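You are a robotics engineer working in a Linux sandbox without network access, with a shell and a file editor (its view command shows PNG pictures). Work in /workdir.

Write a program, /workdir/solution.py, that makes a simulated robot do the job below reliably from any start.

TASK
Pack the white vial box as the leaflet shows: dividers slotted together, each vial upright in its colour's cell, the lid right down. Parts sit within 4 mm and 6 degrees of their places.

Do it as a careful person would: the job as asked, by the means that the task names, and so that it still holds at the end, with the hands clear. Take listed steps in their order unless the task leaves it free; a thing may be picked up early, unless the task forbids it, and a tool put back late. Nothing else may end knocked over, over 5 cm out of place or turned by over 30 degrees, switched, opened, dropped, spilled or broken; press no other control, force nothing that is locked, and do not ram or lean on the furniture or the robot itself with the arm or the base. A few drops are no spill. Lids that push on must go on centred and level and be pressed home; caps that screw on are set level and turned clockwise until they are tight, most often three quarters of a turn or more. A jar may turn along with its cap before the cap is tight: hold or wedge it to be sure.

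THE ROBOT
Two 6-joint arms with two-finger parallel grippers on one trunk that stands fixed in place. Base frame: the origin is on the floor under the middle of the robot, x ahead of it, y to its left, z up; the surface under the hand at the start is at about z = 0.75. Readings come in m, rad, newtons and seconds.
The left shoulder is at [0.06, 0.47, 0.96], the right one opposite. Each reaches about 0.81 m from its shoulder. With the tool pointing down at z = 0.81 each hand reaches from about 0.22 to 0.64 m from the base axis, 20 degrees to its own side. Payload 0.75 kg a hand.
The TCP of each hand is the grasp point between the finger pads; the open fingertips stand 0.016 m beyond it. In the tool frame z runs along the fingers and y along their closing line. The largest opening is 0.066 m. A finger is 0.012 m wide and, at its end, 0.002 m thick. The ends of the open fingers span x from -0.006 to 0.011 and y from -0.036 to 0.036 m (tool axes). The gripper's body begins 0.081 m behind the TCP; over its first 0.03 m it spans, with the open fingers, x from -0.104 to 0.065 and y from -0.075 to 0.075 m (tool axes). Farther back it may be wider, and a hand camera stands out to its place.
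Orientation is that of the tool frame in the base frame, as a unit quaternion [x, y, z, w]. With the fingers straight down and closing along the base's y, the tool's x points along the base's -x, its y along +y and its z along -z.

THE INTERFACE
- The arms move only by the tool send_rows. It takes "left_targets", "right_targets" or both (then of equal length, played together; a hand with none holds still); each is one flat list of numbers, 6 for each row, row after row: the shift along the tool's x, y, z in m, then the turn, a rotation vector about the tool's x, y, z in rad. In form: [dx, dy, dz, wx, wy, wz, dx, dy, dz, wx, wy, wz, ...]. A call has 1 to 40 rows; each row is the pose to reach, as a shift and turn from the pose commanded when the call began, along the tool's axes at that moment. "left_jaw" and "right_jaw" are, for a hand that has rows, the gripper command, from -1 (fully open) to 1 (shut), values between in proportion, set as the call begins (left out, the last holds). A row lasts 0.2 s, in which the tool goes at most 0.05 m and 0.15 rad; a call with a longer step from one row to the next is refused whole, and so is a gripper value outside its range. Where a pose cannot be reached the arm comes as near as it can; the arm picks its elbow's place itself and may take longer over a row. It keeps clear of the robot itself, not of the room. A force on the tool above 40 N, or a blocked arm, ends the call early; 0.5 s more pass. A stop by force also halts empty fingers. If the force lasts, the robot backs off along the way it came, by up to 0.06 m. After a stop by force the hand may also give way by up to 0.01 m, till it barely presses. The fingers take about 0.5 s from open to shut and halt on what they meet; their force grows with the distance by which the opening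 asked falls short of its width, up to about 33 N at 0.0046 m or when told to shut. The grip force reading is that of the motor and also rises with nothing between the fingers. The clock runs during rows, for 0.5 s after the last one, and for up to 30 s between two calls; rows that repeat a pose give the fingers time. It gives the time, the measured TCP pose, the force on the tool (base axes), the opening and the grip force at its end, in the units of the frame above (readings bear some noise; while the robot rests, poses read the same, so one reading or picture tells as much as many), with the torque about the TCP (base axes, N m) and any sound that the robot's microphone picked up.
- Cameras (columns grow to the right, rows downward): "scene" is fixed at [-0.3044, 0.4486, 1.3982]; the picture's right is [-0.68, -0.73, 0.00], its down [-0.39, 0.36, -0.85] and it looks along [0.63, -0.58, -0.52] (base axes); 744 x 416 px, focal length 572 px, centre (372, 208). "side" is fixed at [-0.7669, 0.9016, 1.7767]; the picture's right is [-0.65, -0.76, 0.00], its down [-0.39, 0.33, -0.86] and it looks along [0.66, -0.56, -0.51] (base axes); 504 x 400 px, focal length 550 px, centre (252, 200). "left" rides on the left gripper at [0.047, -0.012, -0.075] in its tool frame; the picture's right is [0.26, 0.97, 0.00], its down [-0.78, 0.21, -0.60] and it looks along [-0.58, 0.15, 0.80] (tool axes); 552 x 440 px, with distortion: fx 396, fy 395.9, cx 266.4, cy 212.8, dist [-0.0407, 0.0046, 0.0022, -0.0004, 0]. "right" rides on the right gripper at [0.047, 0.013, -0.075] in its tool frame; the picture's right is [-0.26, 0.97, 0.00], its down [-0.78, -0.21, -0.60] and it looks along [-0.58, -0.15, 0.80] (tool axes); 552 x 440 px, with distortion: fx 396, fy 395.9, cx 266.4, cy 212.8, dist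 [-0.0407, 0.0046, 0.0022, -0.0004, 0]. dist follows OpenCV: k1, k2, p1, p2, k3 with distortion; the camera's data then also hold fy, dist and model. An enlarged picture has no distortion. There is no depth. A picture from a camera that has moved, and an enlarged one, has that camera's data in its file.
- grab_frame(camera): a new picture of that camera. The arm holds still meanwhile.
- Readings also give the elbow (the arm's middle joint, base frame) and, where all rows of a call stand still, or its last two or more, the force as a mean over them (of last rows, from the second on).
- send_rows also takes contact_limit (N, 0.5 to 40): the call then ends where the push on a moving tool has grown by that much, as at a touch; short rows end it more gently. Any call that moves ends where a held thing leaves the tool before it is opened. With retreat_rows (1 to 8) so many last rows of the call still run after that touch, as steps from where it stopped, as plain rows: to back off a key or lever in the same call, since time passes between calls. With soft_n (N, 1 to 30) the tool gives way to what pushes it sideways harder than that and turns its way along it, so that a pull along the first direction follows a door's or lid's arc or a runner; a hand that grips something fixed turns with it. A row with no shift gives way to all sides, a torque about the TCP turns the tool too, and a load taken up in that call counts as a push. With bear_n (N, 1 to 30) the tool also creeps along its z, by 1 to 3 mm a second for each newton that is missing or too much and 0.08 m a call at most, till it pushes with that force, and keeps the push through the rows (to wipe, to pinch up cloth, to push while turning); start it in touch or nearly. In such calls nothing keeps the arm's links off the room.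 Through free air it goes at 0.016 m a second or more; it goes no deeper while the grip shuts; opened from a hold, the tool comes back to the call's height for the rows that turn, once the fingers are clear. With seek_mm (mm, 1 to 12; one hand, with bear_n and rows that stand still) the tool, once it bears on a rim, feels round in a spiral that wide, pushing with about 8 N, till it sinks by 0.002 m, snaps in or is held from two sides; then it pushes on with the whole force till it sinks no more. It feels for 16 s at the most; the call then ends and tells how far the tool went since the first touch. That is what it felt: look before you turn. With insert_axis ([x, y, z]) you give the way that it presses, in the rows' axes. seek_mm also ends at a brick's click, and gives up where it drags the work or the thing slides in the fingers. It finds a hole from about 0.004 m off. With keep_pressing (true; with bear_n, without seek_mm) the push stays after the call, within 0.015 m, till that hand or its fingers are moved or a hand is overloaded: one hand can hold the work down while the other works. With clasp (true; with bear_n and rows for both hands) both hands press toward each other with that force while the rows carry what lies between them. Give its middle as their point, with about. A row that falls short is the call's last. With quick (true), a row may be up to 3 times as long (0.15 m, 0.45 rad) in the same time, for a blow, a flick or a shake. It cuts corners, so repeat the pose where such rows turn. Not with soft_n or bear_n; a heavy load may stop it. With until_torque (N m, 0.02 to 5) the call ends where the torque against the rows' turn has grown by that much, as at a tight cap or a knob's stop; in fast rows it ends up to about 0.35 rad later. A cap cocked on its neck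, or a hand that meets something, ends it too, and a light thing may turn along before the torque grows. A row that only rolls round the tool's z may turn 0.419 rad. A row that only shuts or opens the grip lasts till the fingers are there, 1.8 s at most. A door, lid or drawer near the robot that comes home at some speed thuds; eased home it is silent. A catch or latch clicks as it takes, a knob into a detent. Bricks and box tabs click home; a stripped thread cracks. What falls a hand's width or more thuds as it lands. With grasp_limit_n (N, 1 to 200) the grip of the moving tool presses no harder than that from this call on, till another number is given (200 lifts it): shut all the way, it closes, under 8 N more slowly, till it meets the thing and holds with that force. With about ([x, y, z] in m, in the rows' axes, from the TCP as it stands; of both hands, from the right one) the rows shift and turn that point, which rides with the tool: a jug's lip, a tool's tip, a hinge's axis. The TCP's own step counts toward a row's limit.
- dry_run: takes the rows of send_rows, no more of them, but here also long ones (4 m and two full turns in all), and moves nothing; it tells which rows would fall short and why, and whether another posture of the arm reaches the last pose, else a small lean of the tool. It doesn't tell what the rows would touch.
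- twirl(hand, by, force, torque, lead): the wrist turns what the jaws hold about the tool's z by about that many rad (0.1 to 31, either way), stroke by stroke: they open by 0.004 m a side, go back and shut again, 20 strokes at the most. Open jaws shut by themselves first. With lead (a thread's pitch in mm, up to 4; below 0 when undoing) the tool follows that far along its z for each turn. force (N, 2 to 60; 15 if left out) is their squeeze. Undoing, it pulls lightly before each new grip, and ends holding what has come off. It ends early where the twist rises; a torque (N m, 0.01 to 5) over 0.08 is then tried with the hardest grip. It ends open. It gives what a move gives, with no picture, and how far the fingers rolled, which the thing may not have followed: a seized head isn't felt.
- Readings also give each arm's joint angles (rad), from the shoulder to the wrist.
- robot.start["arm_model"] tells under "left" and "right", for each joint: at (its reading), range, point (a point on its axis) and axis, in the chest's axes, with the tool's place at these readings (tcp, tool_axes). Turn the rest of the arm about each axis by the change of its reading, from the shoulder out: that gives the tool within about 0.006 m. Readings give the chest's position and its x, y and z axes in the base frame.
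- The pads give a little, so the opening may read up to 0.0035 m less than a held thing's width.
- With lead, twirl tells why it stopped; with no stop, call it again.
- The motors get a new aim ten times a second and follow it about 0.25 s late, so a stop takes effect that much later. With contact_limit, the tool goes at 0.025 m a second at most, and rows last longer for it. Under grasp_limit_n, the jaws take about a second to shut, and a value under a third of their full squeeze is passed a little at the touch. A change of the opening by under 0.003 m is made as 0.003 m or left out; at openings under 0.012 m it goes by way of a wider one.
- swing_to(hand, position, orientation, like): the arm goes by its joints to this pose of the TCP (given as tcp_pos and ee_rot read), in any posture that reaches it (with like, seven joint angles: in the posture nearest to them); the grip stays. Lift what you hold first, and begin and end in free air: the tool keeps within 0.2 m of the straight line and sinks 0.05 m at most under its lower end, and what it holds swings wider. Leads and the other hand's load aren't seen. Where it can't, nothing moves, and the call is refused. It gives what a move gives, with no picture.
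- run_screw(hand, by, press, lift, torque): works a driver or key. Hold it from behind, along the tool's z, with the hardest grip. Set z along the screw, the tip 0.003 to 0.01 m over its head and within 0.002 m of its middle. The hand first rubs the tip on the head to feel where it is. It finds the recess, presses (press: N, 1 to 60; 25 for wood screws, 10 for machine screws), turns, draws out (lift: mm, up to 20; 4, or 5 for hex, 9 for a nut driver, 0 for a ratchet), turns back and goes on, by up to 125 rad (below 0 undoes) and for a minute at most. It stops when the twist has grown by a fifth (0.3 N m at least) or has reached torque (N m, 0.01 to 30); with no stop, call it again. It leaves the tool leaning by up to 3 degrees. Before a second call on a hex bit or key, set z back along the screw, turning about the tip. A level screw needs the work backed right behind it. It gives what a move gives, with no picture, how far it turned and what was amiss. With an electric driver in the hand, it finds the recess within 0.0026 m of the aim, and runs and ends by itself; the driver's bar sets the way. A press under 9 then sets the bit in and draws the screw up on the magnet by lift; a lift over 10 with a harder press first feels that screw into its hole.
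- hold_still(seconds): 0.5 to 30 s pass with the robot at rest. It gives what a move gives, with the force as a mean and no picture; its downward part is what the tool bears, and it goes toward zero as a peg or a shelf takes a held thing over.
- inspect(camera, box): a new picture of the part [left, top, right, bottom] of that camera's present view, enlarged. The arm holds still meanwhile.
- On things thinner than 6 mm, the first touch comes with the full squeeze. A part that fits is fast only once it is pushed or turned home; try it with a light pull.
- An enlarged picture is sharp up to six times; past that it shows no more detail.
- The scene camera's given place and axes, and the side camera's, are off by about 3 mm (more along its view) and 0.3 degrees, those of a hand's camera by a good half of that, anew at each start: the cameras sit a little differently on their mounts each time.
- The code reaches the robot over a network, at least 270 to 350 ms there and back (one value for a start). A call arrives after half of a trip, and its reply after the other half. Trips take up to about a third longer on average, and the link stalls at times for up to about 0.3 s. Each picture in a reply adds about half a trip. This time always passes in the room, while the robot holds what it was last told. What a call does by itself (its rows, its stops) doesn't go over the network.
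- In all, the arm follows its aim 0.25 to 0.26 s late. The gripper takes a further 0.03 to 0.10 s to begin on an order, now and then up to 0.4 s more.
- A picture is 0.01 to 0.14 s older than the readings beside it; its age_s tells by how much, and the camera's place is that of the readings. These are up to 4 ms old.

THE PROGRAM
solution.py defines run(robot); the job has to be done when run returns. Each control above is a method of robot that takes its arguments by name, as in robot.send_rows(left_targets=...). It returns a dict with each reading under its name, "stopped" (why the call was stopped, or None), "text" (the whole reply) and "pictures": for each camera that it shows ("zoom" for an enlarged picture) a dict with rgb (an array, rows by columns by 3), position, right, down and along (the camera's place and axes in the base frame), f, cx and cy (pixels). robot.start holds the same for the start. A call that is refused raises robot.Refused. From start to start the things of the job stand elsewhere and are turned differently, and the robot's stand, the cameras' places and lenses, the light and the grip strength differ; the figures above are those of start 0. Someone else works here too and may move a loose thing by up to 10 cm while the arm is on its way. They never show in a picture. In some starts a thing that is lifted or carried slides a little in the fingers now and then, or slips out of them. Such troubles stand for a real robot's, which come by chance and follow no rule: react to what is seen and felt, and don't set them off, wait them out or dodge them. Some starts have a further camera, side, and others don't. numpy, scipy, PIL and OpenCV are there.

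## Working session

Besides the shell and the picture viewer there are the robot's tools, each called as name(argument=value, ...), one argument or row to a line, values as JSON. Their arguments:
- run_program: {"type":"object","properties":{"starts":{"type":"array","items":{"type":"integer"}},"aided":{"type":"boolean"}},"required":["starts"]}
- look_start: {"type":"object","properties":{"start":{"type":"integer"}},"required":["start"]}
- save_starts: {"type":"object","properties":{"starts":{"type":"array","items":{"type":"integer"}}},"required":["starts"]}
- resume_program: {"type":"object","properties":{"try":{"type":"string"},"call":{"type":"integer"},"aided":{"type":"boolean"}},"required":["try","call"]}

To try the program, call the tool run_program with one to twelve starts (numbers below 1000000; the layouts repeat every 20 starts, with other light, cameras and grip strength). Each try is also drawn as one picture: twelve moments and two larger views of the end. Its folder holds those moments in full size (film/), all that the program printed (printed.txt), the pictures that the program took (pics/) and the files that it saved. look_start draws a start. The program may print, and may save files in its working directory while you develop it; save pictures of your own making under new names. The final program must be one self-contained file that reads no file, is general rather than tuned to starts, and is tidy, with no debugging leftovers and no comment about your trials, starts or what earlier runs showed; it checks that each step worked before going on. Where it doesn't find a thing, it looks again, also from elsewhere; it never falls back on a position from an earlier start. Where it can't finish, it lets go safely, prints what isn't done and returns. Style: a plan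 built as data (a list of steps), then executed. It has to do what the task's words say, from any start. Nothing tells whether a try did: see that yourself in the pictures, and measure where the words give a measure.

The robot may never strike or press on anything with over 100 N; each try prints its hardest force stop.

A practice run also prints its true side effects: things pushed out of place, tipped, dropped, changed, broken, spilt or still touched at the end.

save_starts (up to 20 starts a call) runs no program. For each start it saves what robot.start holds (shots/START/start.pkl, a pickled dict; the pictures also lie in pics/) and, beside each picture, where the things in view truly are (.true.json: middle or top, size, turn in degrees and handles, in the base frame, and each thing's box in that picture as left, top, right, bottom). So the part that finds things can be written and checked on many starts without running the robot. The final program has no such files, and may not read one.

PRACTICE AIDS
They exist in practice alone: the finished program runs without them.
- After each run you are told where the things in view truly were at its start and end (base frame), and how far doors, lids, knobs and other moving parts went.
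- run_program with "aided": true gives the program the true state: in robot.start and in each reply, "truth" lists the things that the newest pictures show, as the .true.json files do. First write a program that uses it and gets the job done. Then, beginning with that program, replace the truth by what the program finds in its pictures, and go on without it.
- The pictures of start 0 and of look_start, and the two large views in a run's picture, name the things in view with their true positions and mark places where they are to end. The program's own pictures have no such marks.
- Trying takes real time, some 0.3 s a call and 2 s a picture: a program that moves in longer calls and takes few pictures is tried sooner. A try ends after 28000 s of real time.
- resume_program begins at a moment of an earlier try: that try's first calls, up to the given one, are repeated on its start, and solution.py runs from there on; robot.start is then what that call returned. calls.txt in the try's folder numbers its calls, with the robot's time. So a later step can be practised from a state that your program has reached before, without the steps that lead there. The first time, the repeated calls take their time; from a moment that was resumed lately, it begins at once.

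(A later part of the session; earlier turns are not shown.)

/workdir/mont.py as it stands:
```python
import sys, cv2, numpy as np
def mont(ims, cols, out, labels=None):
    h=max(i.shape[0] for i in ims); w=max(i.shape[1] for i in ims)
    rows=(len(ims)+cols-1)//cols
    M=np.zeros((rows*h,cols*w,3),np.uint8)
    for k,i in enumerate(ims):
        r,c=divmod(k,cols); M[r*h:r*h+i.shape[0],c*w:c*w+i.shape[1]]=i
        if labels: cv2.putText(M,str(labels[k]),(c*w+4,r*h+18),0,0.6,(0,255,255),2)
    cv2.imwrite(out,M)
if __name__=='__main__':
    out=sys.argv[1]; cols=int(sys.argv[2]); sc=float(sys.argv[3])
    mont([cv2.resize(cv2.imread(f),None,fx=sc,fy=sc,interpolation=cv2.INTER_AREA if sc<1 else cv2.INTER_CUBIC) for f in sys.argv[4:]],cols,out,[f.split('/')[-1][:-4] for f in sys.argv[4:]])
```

```bash
cd /workdir; ls runs/004_start10; cat > kin.py <<'E'
import numpy as np
from scipy.spatial.transform import Rotation as Rot
J=[0,1,3,4,5,6]
class Kin:
    def __init__(s,m,chest=np.array([0,0,0.96])):
        s.at=np.array(m['at'])[J]; s.pt=np.array(m['point'])[J]+chest; s.ax=np.array(m['axis'])[J]
        s.ax/=np.linalg.norm(s.ax,axis=1)[:,None]
        s.tcp=np.array(m['tcp'])+chest
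        U,_,V=np.linalg.svd(np.array(m['tool_axes']).T); s.R0=U@V
    def fk(s,q):
        R=np.eye(3); t=np.zeros(3); axs=[];pts=[]
        for i in range(6):
            axs.append(R@s.ax[i]); pts.append(R@s.pt[i]+t)
            Ri=Rot.from_rotvec(s.ax[i]*(q[i]-s.at[i])).as_matrix()
            t=R@(s.pt[i]-Ri@s.pt[i])+t; R=R@Ri
        p=R@s.tcp+t
        Jm=np.array([np.r_[np.cross(a,p-o),a] for a,o in zip(axs,pts)]).T
        return p,R@s.R0,Jm
    def ik(s,p,R,q):
        q=np.array(q,float)
        for _ in range(30):
            pp,RR,Jm=s.fk(q)
            e=np.r_[p-pp,Rot.from_matrix(R@RR.T).as_rotvec()]
            d=np.linalg.solve(Jm,e); q+=d*min(1,0.3/max(abs(d).max(),1e-9))
            if abs(d).max()<1e-7: break
        return q
E
python3 - <<'E'
import pickle,numpy as np
from kin import *
np.set_printoptions(precision=1,suppress=True,linewidth=200)
L,m,st=pickle.load(open('runs/004_start10/log.pkl','rb'))
K=Kin(m['right'])
for i,(tag,side,p,R,r) in enumerate(L):
    if 44<i<84 or 134<i<144 or 150<i<184 or i>215: continue
    q=np.array(r['right_joint angles'])[J]
    pm=np.array(r['right_tcp_pos']); Rm=Rot.from_quat(r['right_ee_rot']).as_matrix()
    pf,Rf,_=K.fk(q)
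    qc=K.ik(p,R,q)
    print(tag,(p-L[0][2])*1000,'err',(pm-p)*1000,np.degrees(Rot.from_matrix(Rm@R.T).as_rotvec()),'fk',(pf-pm)*1000,'dq',(q-qc)*1000,'F',r['right_ft_force'])
E
```

```text
calls.txt
film
film.png
log.pkl
pics
printed.txt
solution.py
swing [0. 0. 0.] err [-1.4 -0.3 -4.5] [-0.6  0.5 -0.2] fk [ 0.  -0.4 -0.1] dq [0.7 9.  0.8 1.4 4.  3.7] F [0.4, 0.4, 2.7]
hold [0. 0. 0.] err [-1.6 -0.9 -5.1] [-0.6  0.6 -0.2] fk [0.3 0.3 0.2] dq [0.7 9.  1.8 1.4 2.  3.7] F [0.6, 1.5, 1.6]
hold [0. 0. 0.] err [-1.7 -1.1 -5.5] [-0.7  0.6 -0.2] fk [ 0.   0.  -0.4] dq [ 0.7 10.   3.8  1.4  2.   3.7] F [0.3, -0.3, 2.7]
hold [0. 0. 0.] err [-2.  -1.1 -6. ] [-0.7  0.6 -0.2] fk [0.3 0.  0.1] dq [ 0.7 10.   3.8  1.4  2.   3.7] F [1.1, 0.5, 1.5]
ax0 [2. 0. 0.] err [-3.8 -1.2 -7.7] [-0.8  0.7 -0.1] fk [0.1 0.1 0.8] dq [ 3.9  7.6 11.3  1.4 -1.   4.9] F [-2.2, -3.5, 0.3]
ax0 [4. 0. 0.] err [-4.2 -1.7 -9.1] [-1.   0.9  0. ] fk [0.  0.2 0.3] dq [ 4.  10.1 13.8  1.4 -2.   3. ] F [-4.8, -5.2, -0.7]
ax0 [6. 0. 0.] err [-4.2 -2.3 -8.5] [-1.   0.9  0. ] fk [ 0.1  0.3 -0.2] dq [ 3.1  9.5 14.4  1.4 -1.1  3.1] F [-5.2, -5.6, -0.6]
ax0 [8. 0. 0.] err [-4.9 -1.6 -9.1] [-1.   0.9  0. ] fk [-0.5 -0.3 -0.6] dq [ 5.3 10.  17.   1.4 -1.2  4.3] F [-4.3, -5.9, 0.1]
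ax0 [10.  0.  0.] err [-5.6 -2.1 -9.8] [-1.   0.9  0. ] fk [-0.4  0.3  0.2] dq [ 6.4  7.3 20.8  1.4 -4.3  5.4] F [-5.6, -5.5, 0.1]
ax0 [12.  0.  0.] err [-5.8 -2.6 -9.4] [-1.   0.9  0. ] fk [-0.   0.3  0.4] dq [ 5.4  5.7 21.6  1.4 -3.5  5.4] F [-5.2, -5.6, -0.4]
ax0 [14.  0.  0.] err [-5.9 -1.2 -9.1] [-1.   0.9  0. ] fk [-0.5 -0.2  0.1] dq [ 7.5  8.  17.5  1.4  0.3  6.5] F [-4.6, -4.4, -0.5]
ax0 [16.  0.  0.] err [-5.4 -1.3 -9. ] [-1.   0.9  0. ] fk [-0.3  0.1  0.5] dq [ 6.6  8.3 15.5  1.4  0.   5.5] F [-5.7, -4.9, -0.9]
ax0 [18.  0.  0.] err [-6.1 -1.7 -8.6] [-1.   0.9  0. ] fk [-0.1 -0.  -0.7] dq [ 6.6  7.5 19.6  1.4 -1.3  7.6] F [-5.2, -4.5, -0.5]
ax0 [20.  0.  0.] err [-5.5 -1.4 -8.3] [-1.   0.9  0. ] fk [ 0.1 -0.1 -0. ] dq [ 5.6  7.7 15.7  1.4  0.4  4.6] F [-5.9, -5.6, 0.2]
ax0 [18.  0.  0.] err [-3.3 -1.3 -8.3] [-1.   0.9  0. ] fk [ 0.2  0.1 -0.1] dq [ 2.6 12.5  7.6  1.4  1.7  1.6] F [-1.6, -0.7, 0.8]
ax0 [16.  0.  0.] err [-1.1 -1.1 -8.7] [-0.9  0.8  0. ] fk [0.1 0.1 0.3] dq [-0.4 17.3 -0.5  1.4  4.  -1.5] F [2.4, 2.3, 1.5]
ax0 [14.  0.  0.] err [ -0.2  -2.7 -11.2] [-1.3  1.   0. ] fk [ 0.1 -0.2  0.3] dq [-3.5 22.   0.5 -0.6  5.3 -2.5] F [3.0, 3.7, 1.4]
ax0 [12.  0.  0.] err [  0.9  -3.4 -13.2] [-1.4  1.3 -0.2] fk [ 0.3 -0.3  0.3] dq [-6.6 26.7 -0.4 -0.6  4.5 -3.6] F [4.7, 4.5, -0.2]
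ax0 [10.  0.  0.] err [  1.   -3.2 -14.7] [-1.5  1.3 -0.1] fk [-0.2 -0.3 -0.2] dq [-5.6 31.3 -1.2 -0.6  4.7 -3.6] F [4.7, 5.1, -0.7]
ax0 [8. 0. 0.] err [  0.4  -3.5 -17.6] [-1.7  1.5 -0.1] fk [ 0.1 -0.4 -0.2] dq [-5.7 36.   1.  -0.6  2.8 -2.7] F [5.8, 6.2, -1.1]
ax0 [6. 0. 0.] err [ -0.2  -3.9 -16.7] [-1.7  1.5 -0.1] fk [-0.  -0.2  0.5] dq [-4.9 31.5  3.4 -0.6  3.9 -2.9] F [5.6, 5.8, -0.5]
ax0 [4. 0. 0.] err [  0.6  -3.7 -17. ] [-1.7  1.5 -0.1] fk [ 0.6 -0.3  0.1] dq [-7.  35.1 -0.2 -0.6  3.  -4. ] F [6.4, 6.0, -0.8]
ax0 [2. 0. 0.] err [  0.7  -4.1 -17.2] [-1.7  1.4 -0.1] fk [-0.1  0.1 -0.3] dq [-6.1 35.6  1.3 -0.6  3.  -3.1] F [6.0, 5.8, -0.6]
ax0 [0. 0. 0.] err [  1.4  -4.1 -16.4] [-1.6  1.4 -0.1] fk [-0.1  0.1  0.3] dq [-7.3 33.   0.8 -0.6  2.  -5.3] F [5.7, 6.2, -0.9]
ax0 [-2.  0.  0.] err [  0.8  -3.7 -16.1] [-1.7  1.4 -0.1] fk [-0.5 -0.2 -0.6] dq [-5.5 34.5  0.5 -0.6  4.9 -4.5] F [6.6, 6.4, -1.4]
ax0 [-4.  0.  0.] err [  1.1  -4.4 -16.7] [-1.7  1.4 -0.2] fk [-0.1  0.4  0.6] dq [-6.7 32.9  1.2 -0.6  2.8 -4.7] F [6.1, 6.5, -0.5]
ax0 [-6.  0.  0.] err [  1.3  -4.3 -16.6] [-1.7  1.4 -0.2] fk [ 0.5 -0.4  0. ] dq [-8.9 34.2  0.9 -0.6  2.7 -5.9] F [5.3, 6.4, -0.1]
ax0 [-8.  0.  0.] err [  0.6  -3.9 -15.9] [-1.7  1.4 -0.1] fk [-0.1 -0.3 -0.3] dq [-6.1 33.5  0.8 -0.6  5.5 -4.1] F [5.9, 5.6, -0.9]
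ax0 [-10.   0.   0.] err [  0.4  -3.7 -16.8] [-1.7  1.4 -0.2] fk [ 0.5 -0.2 -0.1] dq [-6.4 35.8 -0.3 -0.6  4.3 -3.4] F [6.1, 6.8, -0.4]
ax0 [-12.   0.   0.] err [  0.8  -2.9 -17.3] [-1.8  1.4 -0.1] fk [-0.2 -0.1 -0.1] dq [-4.7 38.1 -2.4 -0.6  4.1 -3.6] F [5.7, 5.3, -1.3]
ax0 [-14.   0.   0.] err [  0.9  -3.5 -17.2] [-1.8  1.4 -0.2] fk [ 0.  -0.   0.6] dq [-6.  35.3 -0.3 -0.6  2.8 -2.9] F [4.7, 5.6, -0.9]
ax0 [-16.   0.   0.] err [  1.   -3.  -16.4] [-1.7  1.3 -0.1] fk [ 0.1  0.2 -0.1] dq [-5.3 37.5 -4.2 -0.6  4.5 -3.2] F [5.2, 6.3, -1.1]
ax0 [-18.   0.   0.] err [  1.3  -3.4 -16.4] [-1.7  1.3 -0.1] fk [-0.4  0.1  0.4] dq [-5.6 34.7 -1.  -0.6  3.2 -4.5] F [5.4, 6.6, -1.0]
ax0 [-20.   0.   0.] err [  1.5  -4.2 -16.2] [-1.7  1.3 -0.2] fk [-0.1  0.6  0.6] dq [-6.9 33.8 -0.8 -0.6  2.8 -5.9] F [4.8, 7.4, -1.2]
ax0 [-18.   0.   0.] err [ -0.9  -4.4 -16. ] [-1.7  1.3 -0.1] fk [-0.   0.3 -0.2] dq [-3.6 29.7  8.  -0.6  0.2 -0.5] F [0.6, 0.5, -2.4]
ax0 [-16.   0.   0.] err [ -3.2  -4.4 -15.6] [-1.7  1.3 -0.1] fk [0.3 0.4 0.9] dq [-0.3 23.5 12.8 -0.6  0.5  0.8] F [-0.9, -2.0, -0.7]
ax0 [-14.   0.   0.] err [ -3.5  -2.8 -13.1] [-1.5  1.1 -0.1] fk [-0.3  0.1  0.4] dq [ 3.  19.3 12.7 -0.6 -0.2  4.1] F [-2.3, -3.8, -1.2]
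ax0 [-12.   0.   0.] err [ -5.4  -2.5 -12.3] [-1.5  1.1  0. ] fk [-0.2  0.2  0.4] dq [ 6.3 15.1 16.6 -0.6 -0.9  5.4] F [-3.4, -2.2, -1.2]
ax0 [-10.   0.   0.] err [ -5.2  -2.3 -10.2] [-1.1  1.   0. ] fk [ 0.  -0.1  0.3] dq [ 5.6 10.8 16.7 -0.6 -0.7  5.6] F [-4.0, -3.5, -0.8]
ax0 [-8.  0.  0.] err [-5.9 -2.2 -9.2] [-1.1  0.9  0. ] fk [-0.6 -0.1  0.2] dq [ 7.9  6.5 20.8 -0.6 -1.5  6.9] F [-4.8, -4.4, 0.0]
ax0 [-6.  0.  0.] err [-5.9 -2.2 -8.4] [-1.1  0.9  0.1] fk [-0.   0.1  0. ] dq [ 7.1  6.2 18.9 -0.6 -1.3  6.1] F [-4.6, -4.1, -0.2]
ax0 [-4.  0.  0.] err [-4.8 -1.8 -8.2] [-1.1  0.8  0. ] fk [-0.2 -0.5  0.6] dq [ 5.3  6.9 15.2 -0.6  1.8  6.3] F [-4.5, -6.3, 0.1]
ax0 [-2.  0.  0.] err [-5.2 -1.6 -8.9] [-1.1  0.9  0. ] fk [-0.  -0.  -0.7] dq [ 6.5 11.5 14.5 -0.6 -0.1  5.5] F [-5.2, -5.1, -0.2]
ax0 [0. 0. 0.] err [-5.6 -1.  -8.4] [-1.1  0.9  0. ] fk [-0.2 -0.4 -0.2] dq [ 7.7  9.  14.8 -0.6  1.   7.7] F [-5.3, -5.6, -0.5]
ax1 [0. 2. 0.] err [-4.5 -1.8 -8.4] [-1.   0.8  0. ] fk [ 0.2 -0.6 -0. ] dq [ 4.   8.7 14.7 -0.6  0.4  3. ] F [-5.1, -4.9, 0.2]
ax2 [0. 0. 2.] err [ -0.8  -4.9 -10.5] [-1.1  0.9 -0.1] fk [ 0.3 -0.5  0. ] dq [-6.3 11.9 16.7 -0.6 -3.7 -3.3] F [-1.7, -3.1, 0.4]
ax2 [0. 0. 4.] err [ -1.1  -5.3 -11.2] [-1.3  1.  -0.1] fk [ 0.5 -0.3 -0.1] dq [-6.3 13.7 16.6 -0.6 -2.4 -3.3] F [-3.8, -3.7, -1.4]
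ax2 [0. 0. 6.] err [ -1.6  -5.8 -12.8] [-1.4  1.3 -0.1] fk [ 0.4 -0.5 -0.2] dq [-6.3 15.4 19.5 -0.6 -2.1 -3.3] F [-3.0, -4.1, -0.8]
ax2 [0. 0. 8.] err [ -1.2  -5.4 -12.9] [-1.4  1.1 -0.1] fk [ 0.4 -0.4 -0.4] dq [-6.3 17.1 17.5 -0.6 -2.9 -3.3] F [-2.5, -4.2, -1.7]
ax2 [ 0.  0. 10.] err [ -1.7  -5.6 -14.1] [-1.5  1.3 -0.1] fk [-0.2  0.  -0.3] dq [-4.3 18.8 18.6 -0.6 -1.6 -3.3] F [-1.9, -2.6, -1.2]
ax2 [ 0.  0. 12.] err [ -1.8  -5.5 -14.9] [-1.6  1.3 -0.1] fk [ 0.2  0.2 -0. ] dq [-4.3 20.5 17.7 -0.6 -2.4 -3.3] F [-2.0, -3.3, -2.5]
ax2 [ 0.  0. 14.] err [ -1.5  -5.5 -15. ] [-1.7  1.4 -0.1] fk [0.1 0.4 0.3] dq [-4.3 21.1 15.9 -0.6 -1.2 -3.3] F [-1.7, -2.6, -2.1]
ax2 [ 0.  0. 16.] err [ -1.5  -5.1 -15.5] [-1.7  1.4 -0.1] fk [0.1 0.  0.3] dq [-4.3 22.7 15.1 -0.6  0.  -3.3] F [-2.5, -2.4, -1.6]
ax2 [ 0.  0. 18.] err [ -1.   -4.8 -15. ] [-1.7  1.4 -0.1] fk [-0.3 -0.2 -0.2] dq [-4.3 24.2 12.4 -0.6  3.2 -3.3] F [-1.4, -2.1, -1.9]
ax2 [ 0.  0. 20.] err [ -1.3  -5.1 -16.6] [-1.8  1.5 -0.1] fk [ 0.1  0.2 -0. ] dq [-4.3 25.7 14.8 -0.6 -0.6 -3.3] F [0.0, -1.2, -2.9]
ax2 [ 0.  0. 18.] err [ -1.4  -4.8 -14.6] [-1.8  1.5 -0.1] fk [ 0.2 -0.1 -0. ] dq [-4.3 24.2 10.4 -0.6  5.2 -3.3] F [0.4, -1.0, -1.4]
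ax2 [ 0.  0. 16.] err [  0.   -3.3 -12.6] [-1.4  1.1 -0.1] fk [-0.1 -0.2 -0.1] dq [-4.3 22.7  6.1 -0.6  2.  -3.3] F [2.4, 3.0, -0.9]
ax2 [ 0.  0. 14.] err [  0.3  -2.9 -10.6] [-1.3  1.  -0.1] fk [-0.1 -0.3 -0.1] dq [-4.3 21.1  1.9 -0.6  5.8 -3.3] F [1.7, 2.6, 0.6]
ax2 [ 0.  0. 12.] err [ 0.7 -2.2 -8.6] [-1.   0.8  0. ] fk [ 0.1 -0.2 -0.1] dq [-4.3 19.5 -2.3 -0.6  6.6 -3.3] F [1.3, 1.0, 1.5]
ax2 [ 0.  0. 10.] err [ 0.7 -1.9 -7.7] [-0.9  0.7  0. ] fk [ 0.3 -0.3 -0.2] dq [-4.3 17.8 -2.4 -0.6  5.4 -3.3] F [1.6, 2.5, 1.8]
ax2 [0. 0. 8.] err [ 0.5 -1.9 -7.2] [-0.9  0.7  0. ] fk [ 0.3 -0.6 -0.1] dq [-4.3 16.1 -1.5 -0.6  6.1 -3.3] F [1.4, 1.8, 1.9]
ax2 [0. 0. 6.] err [ 0.7 -1.5 -5.4] [-0.8  0.6  0. ] fk [ 0.6 -0.4  0. ] dq [-4.3 14.4 -5.5 -0.6  7.9 -3.3] F [0.8, 1.0, 1.6]
ax2 [0. 0. 4.] err [ 0.7 -2.  -5.2] [-0.8  0.6 -0.1] fk [ 0.2 -0.3 -0.2] dq [-4.3 12.7 -2.4 -0.6  6.6 -1.3] F [0.3, 0.6, 2.1]
ax2 [0. 0. 2.] err [ 0.5 -2.  -5.3] [-0.7  0.5 -0.1] fk [ 0.3 -0.4 -0.1] dq [-4.3 10.9  0.7 -0.6  3.3 -1.3] F [1.1, 0.0, 2.4]
ax2 [0. 0. 0.] err [ 0.5 -1.9 -4.5] [-0.6  0.5 -0.1] fk [ 0.6 -0.2  0.5] dq [-4.3  9.  -1.2 -0.6  4.  -1.3] F [1.1, 0.3, 2.4]
ax2 [ 0.  0. -2.] err [ 0.6 -1.6 -4.2] [-0.6  0.5 -0.1] fk [-0.1  0.3  0.8] dq [-2.3  8.2 -2.  -0.6  4.6 -1.3] F [0.1, 0.2, 1.3]
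ax2 [ 0.  0. -4.] err [ 0.  -2.3 -4.2] [-0.7  0.5 -0.1] fk [-0.2  0.2  0.8] dq [-2.3  6.3  1.3 -0.6  5.3 -1.3] F [0.7, 0.9, 2.2]
ax2 [ 0.  0. -6.] err [ 0.1 -2.2 -4.1] [-0.6  0.5 -0.1] fk [-0.5 -0.1 -0.4] dq [-2.3  8.3  1.6 -0.6  5.9 -1.3] F [0.2, -0.1, 1.1]
ax2 [ 0.  0. -8.] err [ 0.4 -1.8 -4. ] [-0.6  0.5 -0.1] fk [-0.4 -0.1 -0. ] dq [-2.3  8.3 -0.  -0.6  5.5 -1.3] F [0.2, 1.0, 2.3]
ax2 [  0.   0. -10.] err [ 0.4 -1.9 -3.6] [-0.6  0.5 -0.1] fk [-0.4 -0.1 -0.7] dq [-2.3  9.3 -0.6 -0.6  6.1 -1.3] F [0.6, 0.3, 2.6]
ax2 [  0.   0. -12.] err [ 0.  -2.4 -3.9] [-0.6  0.5 -0.1] fk [-0.5 -0.  -0.4] dq [-2.3  7.3  2.9 -0.6  4.6 -1.3] F [0.6, 0.7, 2.2]
ax2 [  0.   0. -14.] err [ 0.  -2.2 -3.8] [-0.6  0.3 -0.1] fk [-0.3 -0.  -0.1] dq [-2.3  7.2  1.4 -0.6  5.2 -1.3] F [1.5, 0.8, 2.0]
ax2 [  0.   0. -16.] err [-0.2 -2.7 -3.9] [-0.6  0.5 -0.1] fk [-0.5 -0.   0. ] dq [-2.3  5.1  5.  -0.6  3.7 -1.3] F [-0.2, 0.9, 1.6]
ax2 [  0.   0. -18.] err [ 0.  -2.1 -4.4] [-0.6  0.5 -0.1] fk [-0.6 -0.5 -0.4] dq [-2.3  7.9  3.7 -0.6  4.2 -1.3] F [0.6, 0.1, 2.3]
ax2 [  0.   0. -20.] err [-0.4 -2.9 -5.3] [-0.7  0.6 -0.1] fk [-0.5 -0.   0.1] dq [-2.3  7.7  5.3 -0.6  3.7 -1.3] F [-0.8, -0.7, 0.9]
ax2 [  0.   0. -18.] err [-0.5 -2.9 -7.4] [-0.8  0.6 -0.1] fk [-0.4 -0.   0.2] dq [-2.3  9.9  8.7 -0.6 -1.8 -1.3] F [-0.3, 0.8, 1.4]
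ax2 [  0.   0. -16.] err [-1.5 -3.8 -9.4] [-1.   0.8 -0.1] fk [-0.1 -0.1  0.2] dq [-2.3 12.1 12.  -0.6 -1.3 -1.3] F [-2.7, -2.8, -0.3]
ax2 [  0.   0. -14.] err [ -2.2  -4.3 -11.4] [-1.3  1.  -0.1] fk [-0.1 -0.3  0.2] dq [-2.3 14.2 15.4 -0.6 -1.8 -1.3] F [-1.4, -2.1, -0.9]
ax2 [  0.   0. -12.] err [ -2.6  -4.7 -13.3] [-1.4  1.1 -0.1] fk [-0.1 -0.4  0.1] dq [-2.3 16.3 18.9 -0.6 -4.4 -1.3] F [-0.7, -1.0, -0.8]
ax2 [  0.   0. -10.] err [ -3.3  -5.4 -14.9] [-1.6  1.3 -0.1] fk [ 0.2 -0.1  0.3] dq [-2.3 18.3 20.4 -0.6 -3.9 -1.3] F [-1.7, -2.4, -2.2]
ax2 [ 0.  0. -8.] err [ -2.8  -5.4 -15.4] [-1.6  1.3 -0.1] fk [-0.6 -0.5 -0.3] dq [-2.3 20.3 21.  -0.6 -2.5 -1.3] F [-1.2, -2.0, -2.5]
ax2 [ 0.  0. -6.] err [ -2.8  -5.  -15.4] [-1.7  1.4 -0.1] fk [-0.2 -0.4 -0.3] dq [-2.3 22.3 17.6 -0.6 -1.1 -1.3] F [-1.6, -2.1, -2.4]
ax2 [ 0.  0. -4.] err [ -3.2  -5.1 -16.4] [-1.8  1.5 -0.1] fk [ 0.4 -0.2 -0.1] dq [-2.3 24.3 17.3 -0.6 -1.7 -1.3] F [-2.1, -1.3, -2.5]
ax2 [ 0.  0. -2.] err [ -2.9  -4.9 -17.2] [-1.8  1.5 -0.1] fk [ 0.1 -0.3  0.1] dq [-2.3 26.2 16.  -0.6 -0.4 -1.3] F [-1.2, -1.6, -2.0]
ax2 [0. 0. 0.] err [ -2.8  -4.8 -17.7] [-1.9  1.5 -0.1] fk [ 0.  -0.4  0. ] dq [-2.3 28.  14.8 -0.6  1.  -1.3] F [-1.6, -1.7, -2.4]
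rot0 [0. 0. 0.] err [ -2.   -1.8 -16. ] [-1.9  1.1 -0.1] fk [ 0.3 -0.1  0.4] dq [ 2.4 32.2  0.5 -5.3  4.4  6.6] F [4.7, 7.6, -0.4]
rot0 [0. 0. 0.] err [ -3.8  -0.1 -16.3] [-1.7  1.1  0. ] fk [ 0.1 -0.   0.4] dq [ 7.1 32.2  1.3 -3.3  2.8  7.8] F [4.9, 6.7, -0.6]
rot0 [0. 0. 0.] err [ -2.8  -0.3 -17.2] [-1.9  1.4  0.2] fk [ 0.1 -0.3  0.1] dq [ 4.8 37.  -2.8 -3.6  6.1  4.5] F [6.1, 5.9, -0.3]
rot0 [0. 0. 0.] err [ -4.1  -0.4 -16.7] [-2.1  1.5  0.2] fk [ 0.6 -0.6  0.3] dq [ 5.7 35.6 -2.7 -4.2 10.2  4.7] F [4.2, 6.4, -0.9]
rot0 [0. 0. 0.] err [ -4.4  -0.2 -16.2] [-1.9  1.1  0.2] fk [-0.2  0.2  0.6] dq [ 9.5 30.1  3.5 -6.1  2.2  7.2] F [4.6, 7.0, -0.5]
rot0 [0. 0. 0.] err [ -5.3  -2.5 -16.5] [-1.4  1.4  0.3] fk [-0.2  0.1  0.2] dq [ 4.7 21.6 20.3  1.8 -7.8 -2.3] F [0.7, 0.4, -2.5]
rot0 [0. 0. 0.] err [ -3.3  -4.1 -12.4] [-1.2  1.1 -0.1] fk [-0.4  0.   0. ] dq [-0.2 13.  21.2  1.4 -5.9 -1.5] F [-3.3, -3.8, -0.7]
rot0 [0. 0. 0.] err [-2.  -5.4 -8.5] [-0.9  1.  -0.1] fk [-0.1  0.4 -0.3] dq [-4.9  6.2 20.3  3.7 -4.2 -4.2] F [-4.0, -6.2, 0.1]
rot0 [0. 0. 0.] err [-1.3 -5.1 -8.3] [-0.9  0.8 -0.2] fk [0.1 0.2 0.5] dq [-4.6  5.2 18.5 -0.3 -4.6 -0.4] F [-4.2, -5.9, -1.1]
rot0 [0. 0. 0.] err [-1.1 -5.5 -9. ] [-0.7  1.1 -0.3] fk [-0.1 -0.4 -0.1] dq [-9.3  7.  19.8  8.4 -3.  -5.3] F [-4.1, -5.7, -0.9]
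rot0 [0. 0. 0.] err [-1.3 -5.  -9. ] [-0.6  1.  -0.2] fk [ 0.1  0.1 -0.3] dq [-6.9  6.7 21.3  5.9 -8.6 -5.7] F [-4.6, -7.1, -1.3]
rot1 [0. 0. 0.] err [ -4.5  -1.8 -16.2] [-1.7  1.1  0.2] fk [ 0.1 -0.1 -0.1] dq [ 6.2 25.2 14.8 -4.3 -5.5  2.6] F [0.9, 1.8, -1.2]
rot1 [0. 0. 0.] err [ -4.4  -3.  -13.9] [-1.4  1.   0.1] fk [-0.2 -0.2 -0.3] dq [ 3.7 17.2 20.8 -1.8 -6.   2.1] F [-2.8, -3.9, -1.7]
rot1 [0. 0. 0.] err [-3.7 -2.4 -8.4] [-1.   0.8  0.3] fk [-0.3 -0.4 -0.7] dq [ 2.1  9.  17.   1.  -1.7 -1.8] F [-5.1, -4.8, -0.7]
rot1 [0. 0. 0.] err [-4.4 -1.9 -8.1] [-0.9  0.5  0.4] fk [ 0.1 -0.  -0.1] dq [ 5.4  5.7 19.3 -3.1 -6.5 -1.1] F [-6.7, -5.1, -0.9]
rot1 [0. 0. 0.] err [-4.9 -1.6 -8.5] [-1.   0.5  0. ] fk [ 0.1 -0.1  0.6] dq [ 6.7  4.3 20.6 -3.9 -7.4  6.3] F [-4.6, -4.4, -0.1]
rot1 [0. 0. 0.] err [-3.7 -1.9 -8.6] [-1.   1.2  0.2] fk [-0.   0.2 -0.4] dq [ 1.4 14.7  7.3  4.9  5.5 -1.1] F [-1.4, -1.9, 1.0]
rot1 [0. 0. 0.] err [ -0.6  -2.  -11.5] [-0.9  1.2  0.1] fk [-0.2 -0.1 -0.4] dq [-3.9 23.   3.   6.   1.3 -8.8] F [3.2, 3.7, 0.4]
rand [   7.4 -205.6  -15.9] err [-3.5  0.3 -9.2] [-0.8  1.2  0.5] fk [ 0.  -0.7 -0.2] dq [ 5.3 20.6  8.  -3.8 -3.9 -0.3] F [4.2, 2.6, -0.5]
hold [   7.4 -205.6  -15.9] err [-3.6 -0.7 -9.3] [-0.5  1.3  0.1] fk [-0.3 -0.1  0.1] dq [ 2.3 18.6 10.   1.2 -3.9 -0.3] F [5.3, 2.0, -1.7]
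rand [42.7 19.5 40.7] err [ -1.   -5.4 -10.5] [-1.1  0.9 -0.6] fk [0.4 0.  0.2] dq [-6.   3.3 28.5 -0.  -8.3  5.8] F [-6.6, -6.3, -1.6]
hold [42.7 19.5 40.7] err [-0.5 -4.9 -9.9] [-1.1  0.9 -0.6] fk [ 0.2 -0.2  0.1] dq [-6.   5.3 23.5 -0.  -5.3  5.8] F [-6.1, -6.2, -1.4]
rand [-11.3  27.3  61.6] err [  1.1  -1.9 -17.6] [-1.6  1.1  0.3] fk [0.1 0.1 0.2] dq [-4.  31.1  6.7 -0.4 -1.7 -9.3] F [6.7, 7.3, -0.4]
hold [-11.3  27.3  61.6] err [  0.9  -2.  -17.5] [-1.6  1.1  0.2] fk [ 0.1  0.6 -0.2] dq [-3.  31.1  7.7 -0.4 -3.7 -7.3] F [5.9, 7.2, 1.4]
rand [  51.5 -288.2   53. ] err [-1.8  0.3 -9.9] [-0.4  1.2 -0.2] fk [-0.3  0.1  0.1] dq [ 2.8 18.2 10.5 -0.7 -4.6  5.9] F [6.0, 1.4, 1.2]
hold [  51.5 -288.2   53. ] err [ -1.9   0.2 -10. ] [-0.3  1.3 -0. ] fk [-0.4  0.2 -0.3] dq [ 2.8 18.2 12.5 -0.7 -6.6  2.9] F [5.2, 1.3, -0.4]
rand [  52.6 -110.5   10. ] err [-4.4 -3.6 -7.8] [-0.9  1.1 -0.4] fk [-0.1  0.2  0.2] dq [-0.   5.9 17.7 -0.6  1.3  8.1] F [-4.9, -3.3, -0.7]
hold [  52.6 -110.5   10. ] err [-3.2 -2.7 -8.3] [-0.8  1.  -0.2] fk [-0.2  0.1 -0.3] dq [-0.   9.9 14.7 -0.6 -1.7  3.1] F [-1.2, -1.1, 1.0]
rand [-114.3 -256.5   47.1] err [-1.3  1.8 -2.8] [-0.3  0.4 -0.1] fk [ 0.3 -0.1  0.2] dq [10.2  9.3  1.7 -2.  -2.4 12.5] F [3.3, 2.0, 1.1]
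hold [-114.3 -256.5   47.1] err [-2.4  1.1 -2.8] [-0.4  0.5 -0.1] fk [ 0.6  0.1 -0.2] dq [10.2  7.3  4.7 -2.  -2.4 10.5] F [3.3, 2.4, 0.7]
rand [   3.1 -165.7   79.7] err [-2.9 -4.  -5.6] [-0.5  0.9 -0.8] fk [ 0.1 -0.1 -0.1] dq [-4.5  0.  19.6 -1.3 -2.8  9.8] F [-4.1, -2.8, -2.1]
hold [   3.1 -165.7   79.7] err [-2.5 -3.4 -5.5] [-0.5  0.7 -0.7] fk [ 0.3 -0.3 -0.1] dq [-4.5  2.  16.6 -1.3 -1.8  7.8] F [-4.0, -2.9, -0.6]
rand [ 17.1 -72.3  48.8] err [-1.3 -4.8 -8.1] [-0.7  1.1  0.2] fk [-0.  -0.3 -0.2] dq [ -7.1   8.   16.4   1.3   0.5 -11.1] F [-4.7, -4.6, -1.3]
hold [ 17.1 -72.3  48.8] err [-0.9 -4.3 -7.5] [-0.7  1.1  0.1] fk [ 0.1 -0.1 -0. ] dq [-7.1  9.  12.4  2.3  1.5 -9.1] F [-3.8, -4.1, -1.2]
rand [-93.  -47.5  32.5] err [  2.   -0.3 -11.1] [-1.6  1.2  0.2] fk [-0.7  0.1 -0.6] dq [-4.3 35.  -6.7  2.2  5.1 -9.3] F [4.1, 5.9, 1.3]
hold [-93.  -47.5  32.5] err [  1.7  -0.7 -11.3] [-1.6  1.2  0.2] fk [-0.7 -0.  -0.9] dq [-4.3 35.  -4.7  2.2  5.1 -7.3] F [3.4, 3.3, -0.7]
rand [-22.8  11.3  73.4] err [-4.3 -0.3 -9.2] [-0.9  0.8 -0.1] fk [-0.3  0.1  0.4] dq [ 6.8  6.4 19.4  1.3 -5.7  6. ] F [-5.0, -5.8, -1.3]
hold [-22.8  11.3  73.4] err [-3.9 -0.4 -9.3] [-1.   0.8  0.1] fk [-0.2  0.2  0.4] dq [ 6.8  8.4 16.4 -0.7 -3.7  6. ] F [-4.1, -6.2, -1.6]
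rand [  -5.7 -187.3   39.4] err [-0.9  2.2 -7.9] [-0.9  1.5  0.1] fk [ 0.   0.2 -0.1] dq [ 7.6 29.8 -9.  -0.7 10.1  5.5] F [5.5, 3.3, -0.3]
hold [  -5.7 -187.3   39.4] err [-1.4  1.9 -8.1] [-1.   1.6  0.1] fk [-0.5 -0.1 -0.3] dq [ 7.6 27.8 -5.  -0.7 10.1  5.5] F [4.1, 2.7, 0.5]
rand [-41.7  11.6   2.7] err [-1.7 -6.  -7.5] [-1.2  0.7 -0.6] fk [-0.1 -0.7 -0.3] dq [-4.9  3.5 21.8 -0.4  0.4  6.1] F [-3.3, -6.4, -0.9]
hold [-41.7  11.6   2.7] err [-0.8 -5.  -7.7] [-1.2  0.7 -0.6] fk [ 0.5 -0.3  0.2] dq [-4.9  8.5 12.8 -2.4  2.4  6.1] F [-3.0, -5.0, -1.0]
rand [-103.2   -8.6   58.7] err [  1.5  -0.5 -12.5] [-1.2  0.8  0.1] fk [ 0.3 -0.4 -0.1] dq [-5.9 25.7  6.5  2.3 -7.7 -6.7] F [2.6, 5.8, -0.5]
hold [-103.2   -8.6   58.7] err [  1.1  -1.2 -12.5] [-1.2  0.8 -0. ] fk [ 0.6 -0.2  0.1] dq [-5.9 23.7  8.5  1.3 -7.7 -6.7] F [4.1, 5.2, 0.2]
rand [  55.3 -279.5   13.6] err [-5.8  0.1 -5. ] [-0.2  1.4  0.2] fk [0.3 0.1 0.2] dq [ 3.4  4.  12.   1.2  7.2 -0.1] F [-3.6, -0.4, 0.5]
hold [  55.3 -279.5   13.6] err [-5.3  0.1 -5.1] [-0.2  1.4  0.2] fk [-0.3  0.  -0. ] dq [ 3.4  5.  12.   1.2  7.2 -1.1] F [-4.6, -0.6, -0.6]
rand [-29.9 -21.3   3.1] err [-2.8 -6.3 -7.8] [-1.   0.8  0.5] fk [-0.   0.5 -0. ] dq [ -4.    1.9  24.6   1.4  -5.6 -12.3] F [-3.5, -4.5, -0.2]
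hold [-29.9 -21.3   3.1] err [-2.5 -5.4 -7.7] [-1.   0.8  0.3] fk [-0.1 -0.1 -0.2] dq [ -4.    3.9  21.6   1.4  -3.6 -10.3] F [-4.1, -4.5, -1.9]
rand [ -39.1 -230.5  -10.9] err [-3.1 -0.5 -6.5] [-0.6  1.2  0. ] fk [-0.3  0.2 -0.4] dq [ 4.5 17.6  6.1 -0.1 -0.1  2.8] F [4.1, 2.0, -0.5]
hold [ -39.1 -230.5  -10.9] err [-3.6 -0.7 -6.6] [-0.6  1.2  0.1] fk [-0.  -0.4 -0.2] dq [ 2.5 15.6  8.1 -0.1 -0.1 -0.2] F [4.3, 2.4, -0.5]
```

View /workdir/runs/003_start19/pics/000_scene.png

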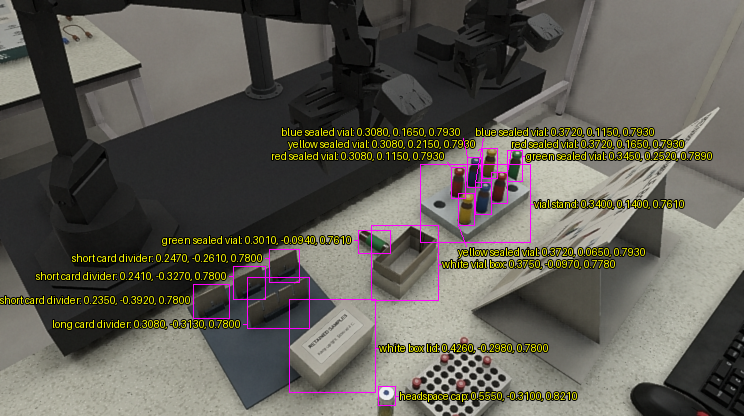

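```bash
cd /workdir
cat > base.py <<'E'
import numpy as np, pickle, cv2, time
from scipy.spatial.transform import Rotation as Rot
LOG=[]
def slim(r): return {k:v for k,v in r.items() if k not in('pictures','text')}
class Arm:
    def __init__(s,robot,side):
        s.robot=robot; s.side=side; s.r=robot.start
        s.p=np.array(robot.start[side+'_tcp_pos']); s.R=Rot.from_quat(robot.start[side+'_ee_rot']).as_matrix()
        pic=robot.start['pictures'][side]
        s.cR=s.R.T@np.array([pic['right'],pic['down'],pic['along']]).T; s.cp=s.R.T@(pic['position']-s.p)
    def path(s,poses,tag='',**kw):
        rows=[]
        for p,R in poses:
            rows+=list(s.R.T@(p-s.p))+list(Rot.from_matrix(s.R.T@R).as_rotvec())
        r=s.robot.send_rows(**{s.side+'_targets':[float(x) for x in rows]},**kw)
        s.p,s.R=np.array(poses[-1][0]),poses[-1][1]; s.r=r
        LOG.append((tag,s.side,s.p,s.R,slim(r)))
        if r['stopped']: print('STOP',tag,r['stopped'])
        return r
    def go(s,p,R,step=0.03,tag='',hold=0,**kw):
        p=np.array(p,float)
        w=Rot.from_matrix(s.R.T@R).as_rotvec()
        n=int(max(1,np.ceil(np.linalg.norm(p-s.p)/step),np.ceil(np.linalg.norm(w)/0.12)))
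        return s.path([(s.p+(p-s.p)*k/n,s.R@Rot.from_rotvec(w*k/n).as_matrix()) for k in range(1,n+1)]+[(p,R)]*hold,tag,**kw)
    def aim(s,pt,R,dist,px=(0,-0.15)):
        d=s.cR@np.array([px[0],px[1],1.]); d/=np.linalg.norm(d)
        return np.array(pt)-R@(s.cp+d*dist)
def down(yaw=0,pitch=0): return Rot.from_euler('z',yaw,degrees=True).as_matrix()@Rot.from_euler('y',pitch,degrees=True).as_matrix()@np.diag([-1.,1,-1])
def proj(pic,P):
    d=np.atleast_2d(P)-pic['position']; z=d@pic['along']
    return np.c_[d@pic['right']/z*pic['f']+pic['cx'],d@pic['down']/z*pic['f']+pic['cy']]
def zoom(robot,cam,pic,P,m=10):
    u=proj(pic,P); h,w=pic['rgb'].shape[:2]
    b=[max(0,u[:,0].min()-m),max(0,u[:,1].min()-m),min(w,u[:,0].max()+m),min(h,u[:,1].max()+m)]
    return robot.inspect(camera=cam,box=[int(x) for x in b])['pictures']['zoom']
def corners(t):
    c=np.array([[x,y,z] for x in(-.5,.5) for y in(-.5,.5) for z in(-.5,.5)])*t['size']
    return c@Rot.from_euler('z',t['yaw'],degrees=True).as_matrix().T+t['centre']
def things(r,name): return [t for t in r['truth'] if name in t['name']]
E
cat base.py > solution.py; cat >> solution.py <<'E'
def run(robot):
    t0=time.time()
    a=Arm(robot,'right'); l=Arm(robot,'left')
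    l.go([0.3,0.3,1.05],down())
    box=things(robot.start,'vial box')[0]; lg=things(robot.start,'long')[0]; sh=things(robot.start,'short'); lid=things(robot.start,'lid')[0]
    def look(t,yaw,pitch,dist,px=(0,-0.2)):
        R=down(yaw,pitch); p=a.aim(t['centre'],R,dist,px); print(p)
        a.go(p,R,hold=3)
        pic=robot.grab_frame(camera='right')['pictures']['right']
        zoom(robot,'right',pic,corners(t),25)
    look(box,0,0,0.22)
    look(box,0,20,0.22)
    look(box,box['yaw']+180,10,0.22)
    look(box,box['yaw'],10,0.22)
    look(lg,0,-20,0.25)
    look(sh[1],0,-10,0.22)
    look(lid,0,0,0.22)
    print(time.time()-t0)
E
```

```text
(no output)
```

run_program(
  starts=[1],
  aided=true,
)

```text
start 1: the program ran to its end; ended at 33 s after 22 calls; force stops 0; side effects: none; picture: runs/005_start1/film.png
truly, at the start (base frame, m): white vial box middle [0.419, -0.129, 0.778], turned -78.0 degrees; long card divider middle [0.365, -0.325, 0.78], turned -69.0 degrees; short card divider middle [0.288, -0.305, 0.78], turned -69.0 degrees; short card divider middle [0.312, -0.367, 0.78], turned -69.0 degrees; short card divider middle [0.335, -0.429, 0.78], turned -69.0 degrees; white box lid middle [0.473, -0.29, 0.78], turned -18.0 degrees; red sealed vial middle [0.422, 0.165, 0.793], turned -90.0 degrees; red sealed vial middle [0.358, 0.115, 0.793], turned -90.0 degrees; yellow sealed vial middle [0.358, 0.215, 0.793], turned -90.0 degrees; yellow sealed vial middle [0.422, 0.065, 0.793], turned -90.0 degrees; green sealed vial middle [0.322, -0.125, 0.789], turned -166.0 degrees; green sealed vial middle [0.422, 0.215, 0.793], turned -90.0 degrees; blue sealed vial middle [0.422, 0.115, 0.793], turned -90.0 degrees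; blue sealed vial middle [0.358, 0.165, 0.793], turned -90.0 degrees; vial stand middle [0.39, 0.14, 0.761], turned -90.0 degrees; divider holder middle [0.382, -0.34, 0.759], turned -69.0 degrees
truly, at the end (base frame, m): white vial box middle [0.419, -0.129, 0.778], turned -78.0 degrees; long card divider middle [0.365, -0.325, 0.78], turned -69.0 degrees; short card divider middle [0.288, -0.305, 0.78], turned -69.0 degrees; short card divider middle [0.312, -0.367, 0.78], turned -69.0 degrees; short card divider middle [0.335, -0.429, 0.78], turned -69.0 degrees; white box lid middle [0.473, -0.29, 0.78], turned -18.0 degrees; red sealed vial middle [0.422, 0.165, 0.793], turned -90.0 degrees; red sealed vial middle [0.358, 0.115, 0.793], turned -90.0 degrees; yellow sealed vial middle [0.358, 0.215, 0.793], turned -90.0 degrees; yellow sealed vial middle [0.422, 0.065, 0.793], turned -90.0 degrees; green sealed vial middle [0.322, -0.125, 0.789], turned -166.0 degrees; green sealed vial middle [0.422, 0.215, 0.793], turned -90.0 degrees; blue sealed vial middle [0.422, 0.115, 0.793], turned -90.0 degrees; blue sealed vial middle [0.358, 0.165, 0.793], turned -90.0 degrees; divider holder middle [0.382, -0.34, 0.759], turned -69.0 degrees; headspace cap middle [0.605, -0.31, 0.821], turned -90.0 degrees
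[ 0.37631177 -0.11773842  0.90143696]
[ 0.42110412 -0.11773842  0.90859303]
[ 0.41226855 -0.15149624  0.90697441]
[ 0.42573145 -0.10650376  0.90697441]
[ 0.26172813 -0.31041937  0.90261743]
[ 0.2485257  -0.35573842  0.89414894]
[ 0.43031177 -0.27873842  0.90343696]
26.58899688720703
```

```bash
cd /workdir; ls runs/005_start1/pics/*.png | tr '\n' ' '; python3 mont.py v/a.png 4 0.75 runs/005_start1/pics/0{0[1-9],1*}_right.png;  python3 mont.py v/b.png 3 1 runs/005_start1/pics/*zoom.png
```

```text
runs/005_start1/pics/000_left.png runs/005_start1/pics/000_right.png runs/005_start1/pics/000_scene.png runs/005_start1/pics/000_side.png runs/005_start1/pics/003_right.png runs/005_start1/pics/005_zoom.png runs/005_start1/pics/007_right.png runs/005_start1/pics/008_zoom.png runs/005_start1/pics/011_right.png runs/005_start1/pics/012_zoom.png runs/005_start1/pics/015_right.png runs/005_start1/pics/016_zoom.png runs/005_start1/pics/018_right.png runs/005_start1/pics/020_zoom.png runs/005_start1/pics/022_right.png runs/005_start1/pics/023_zoom.png runs/005_start1/pics/026_right.png runs/005_start1/pics/027_zoom.png 
```

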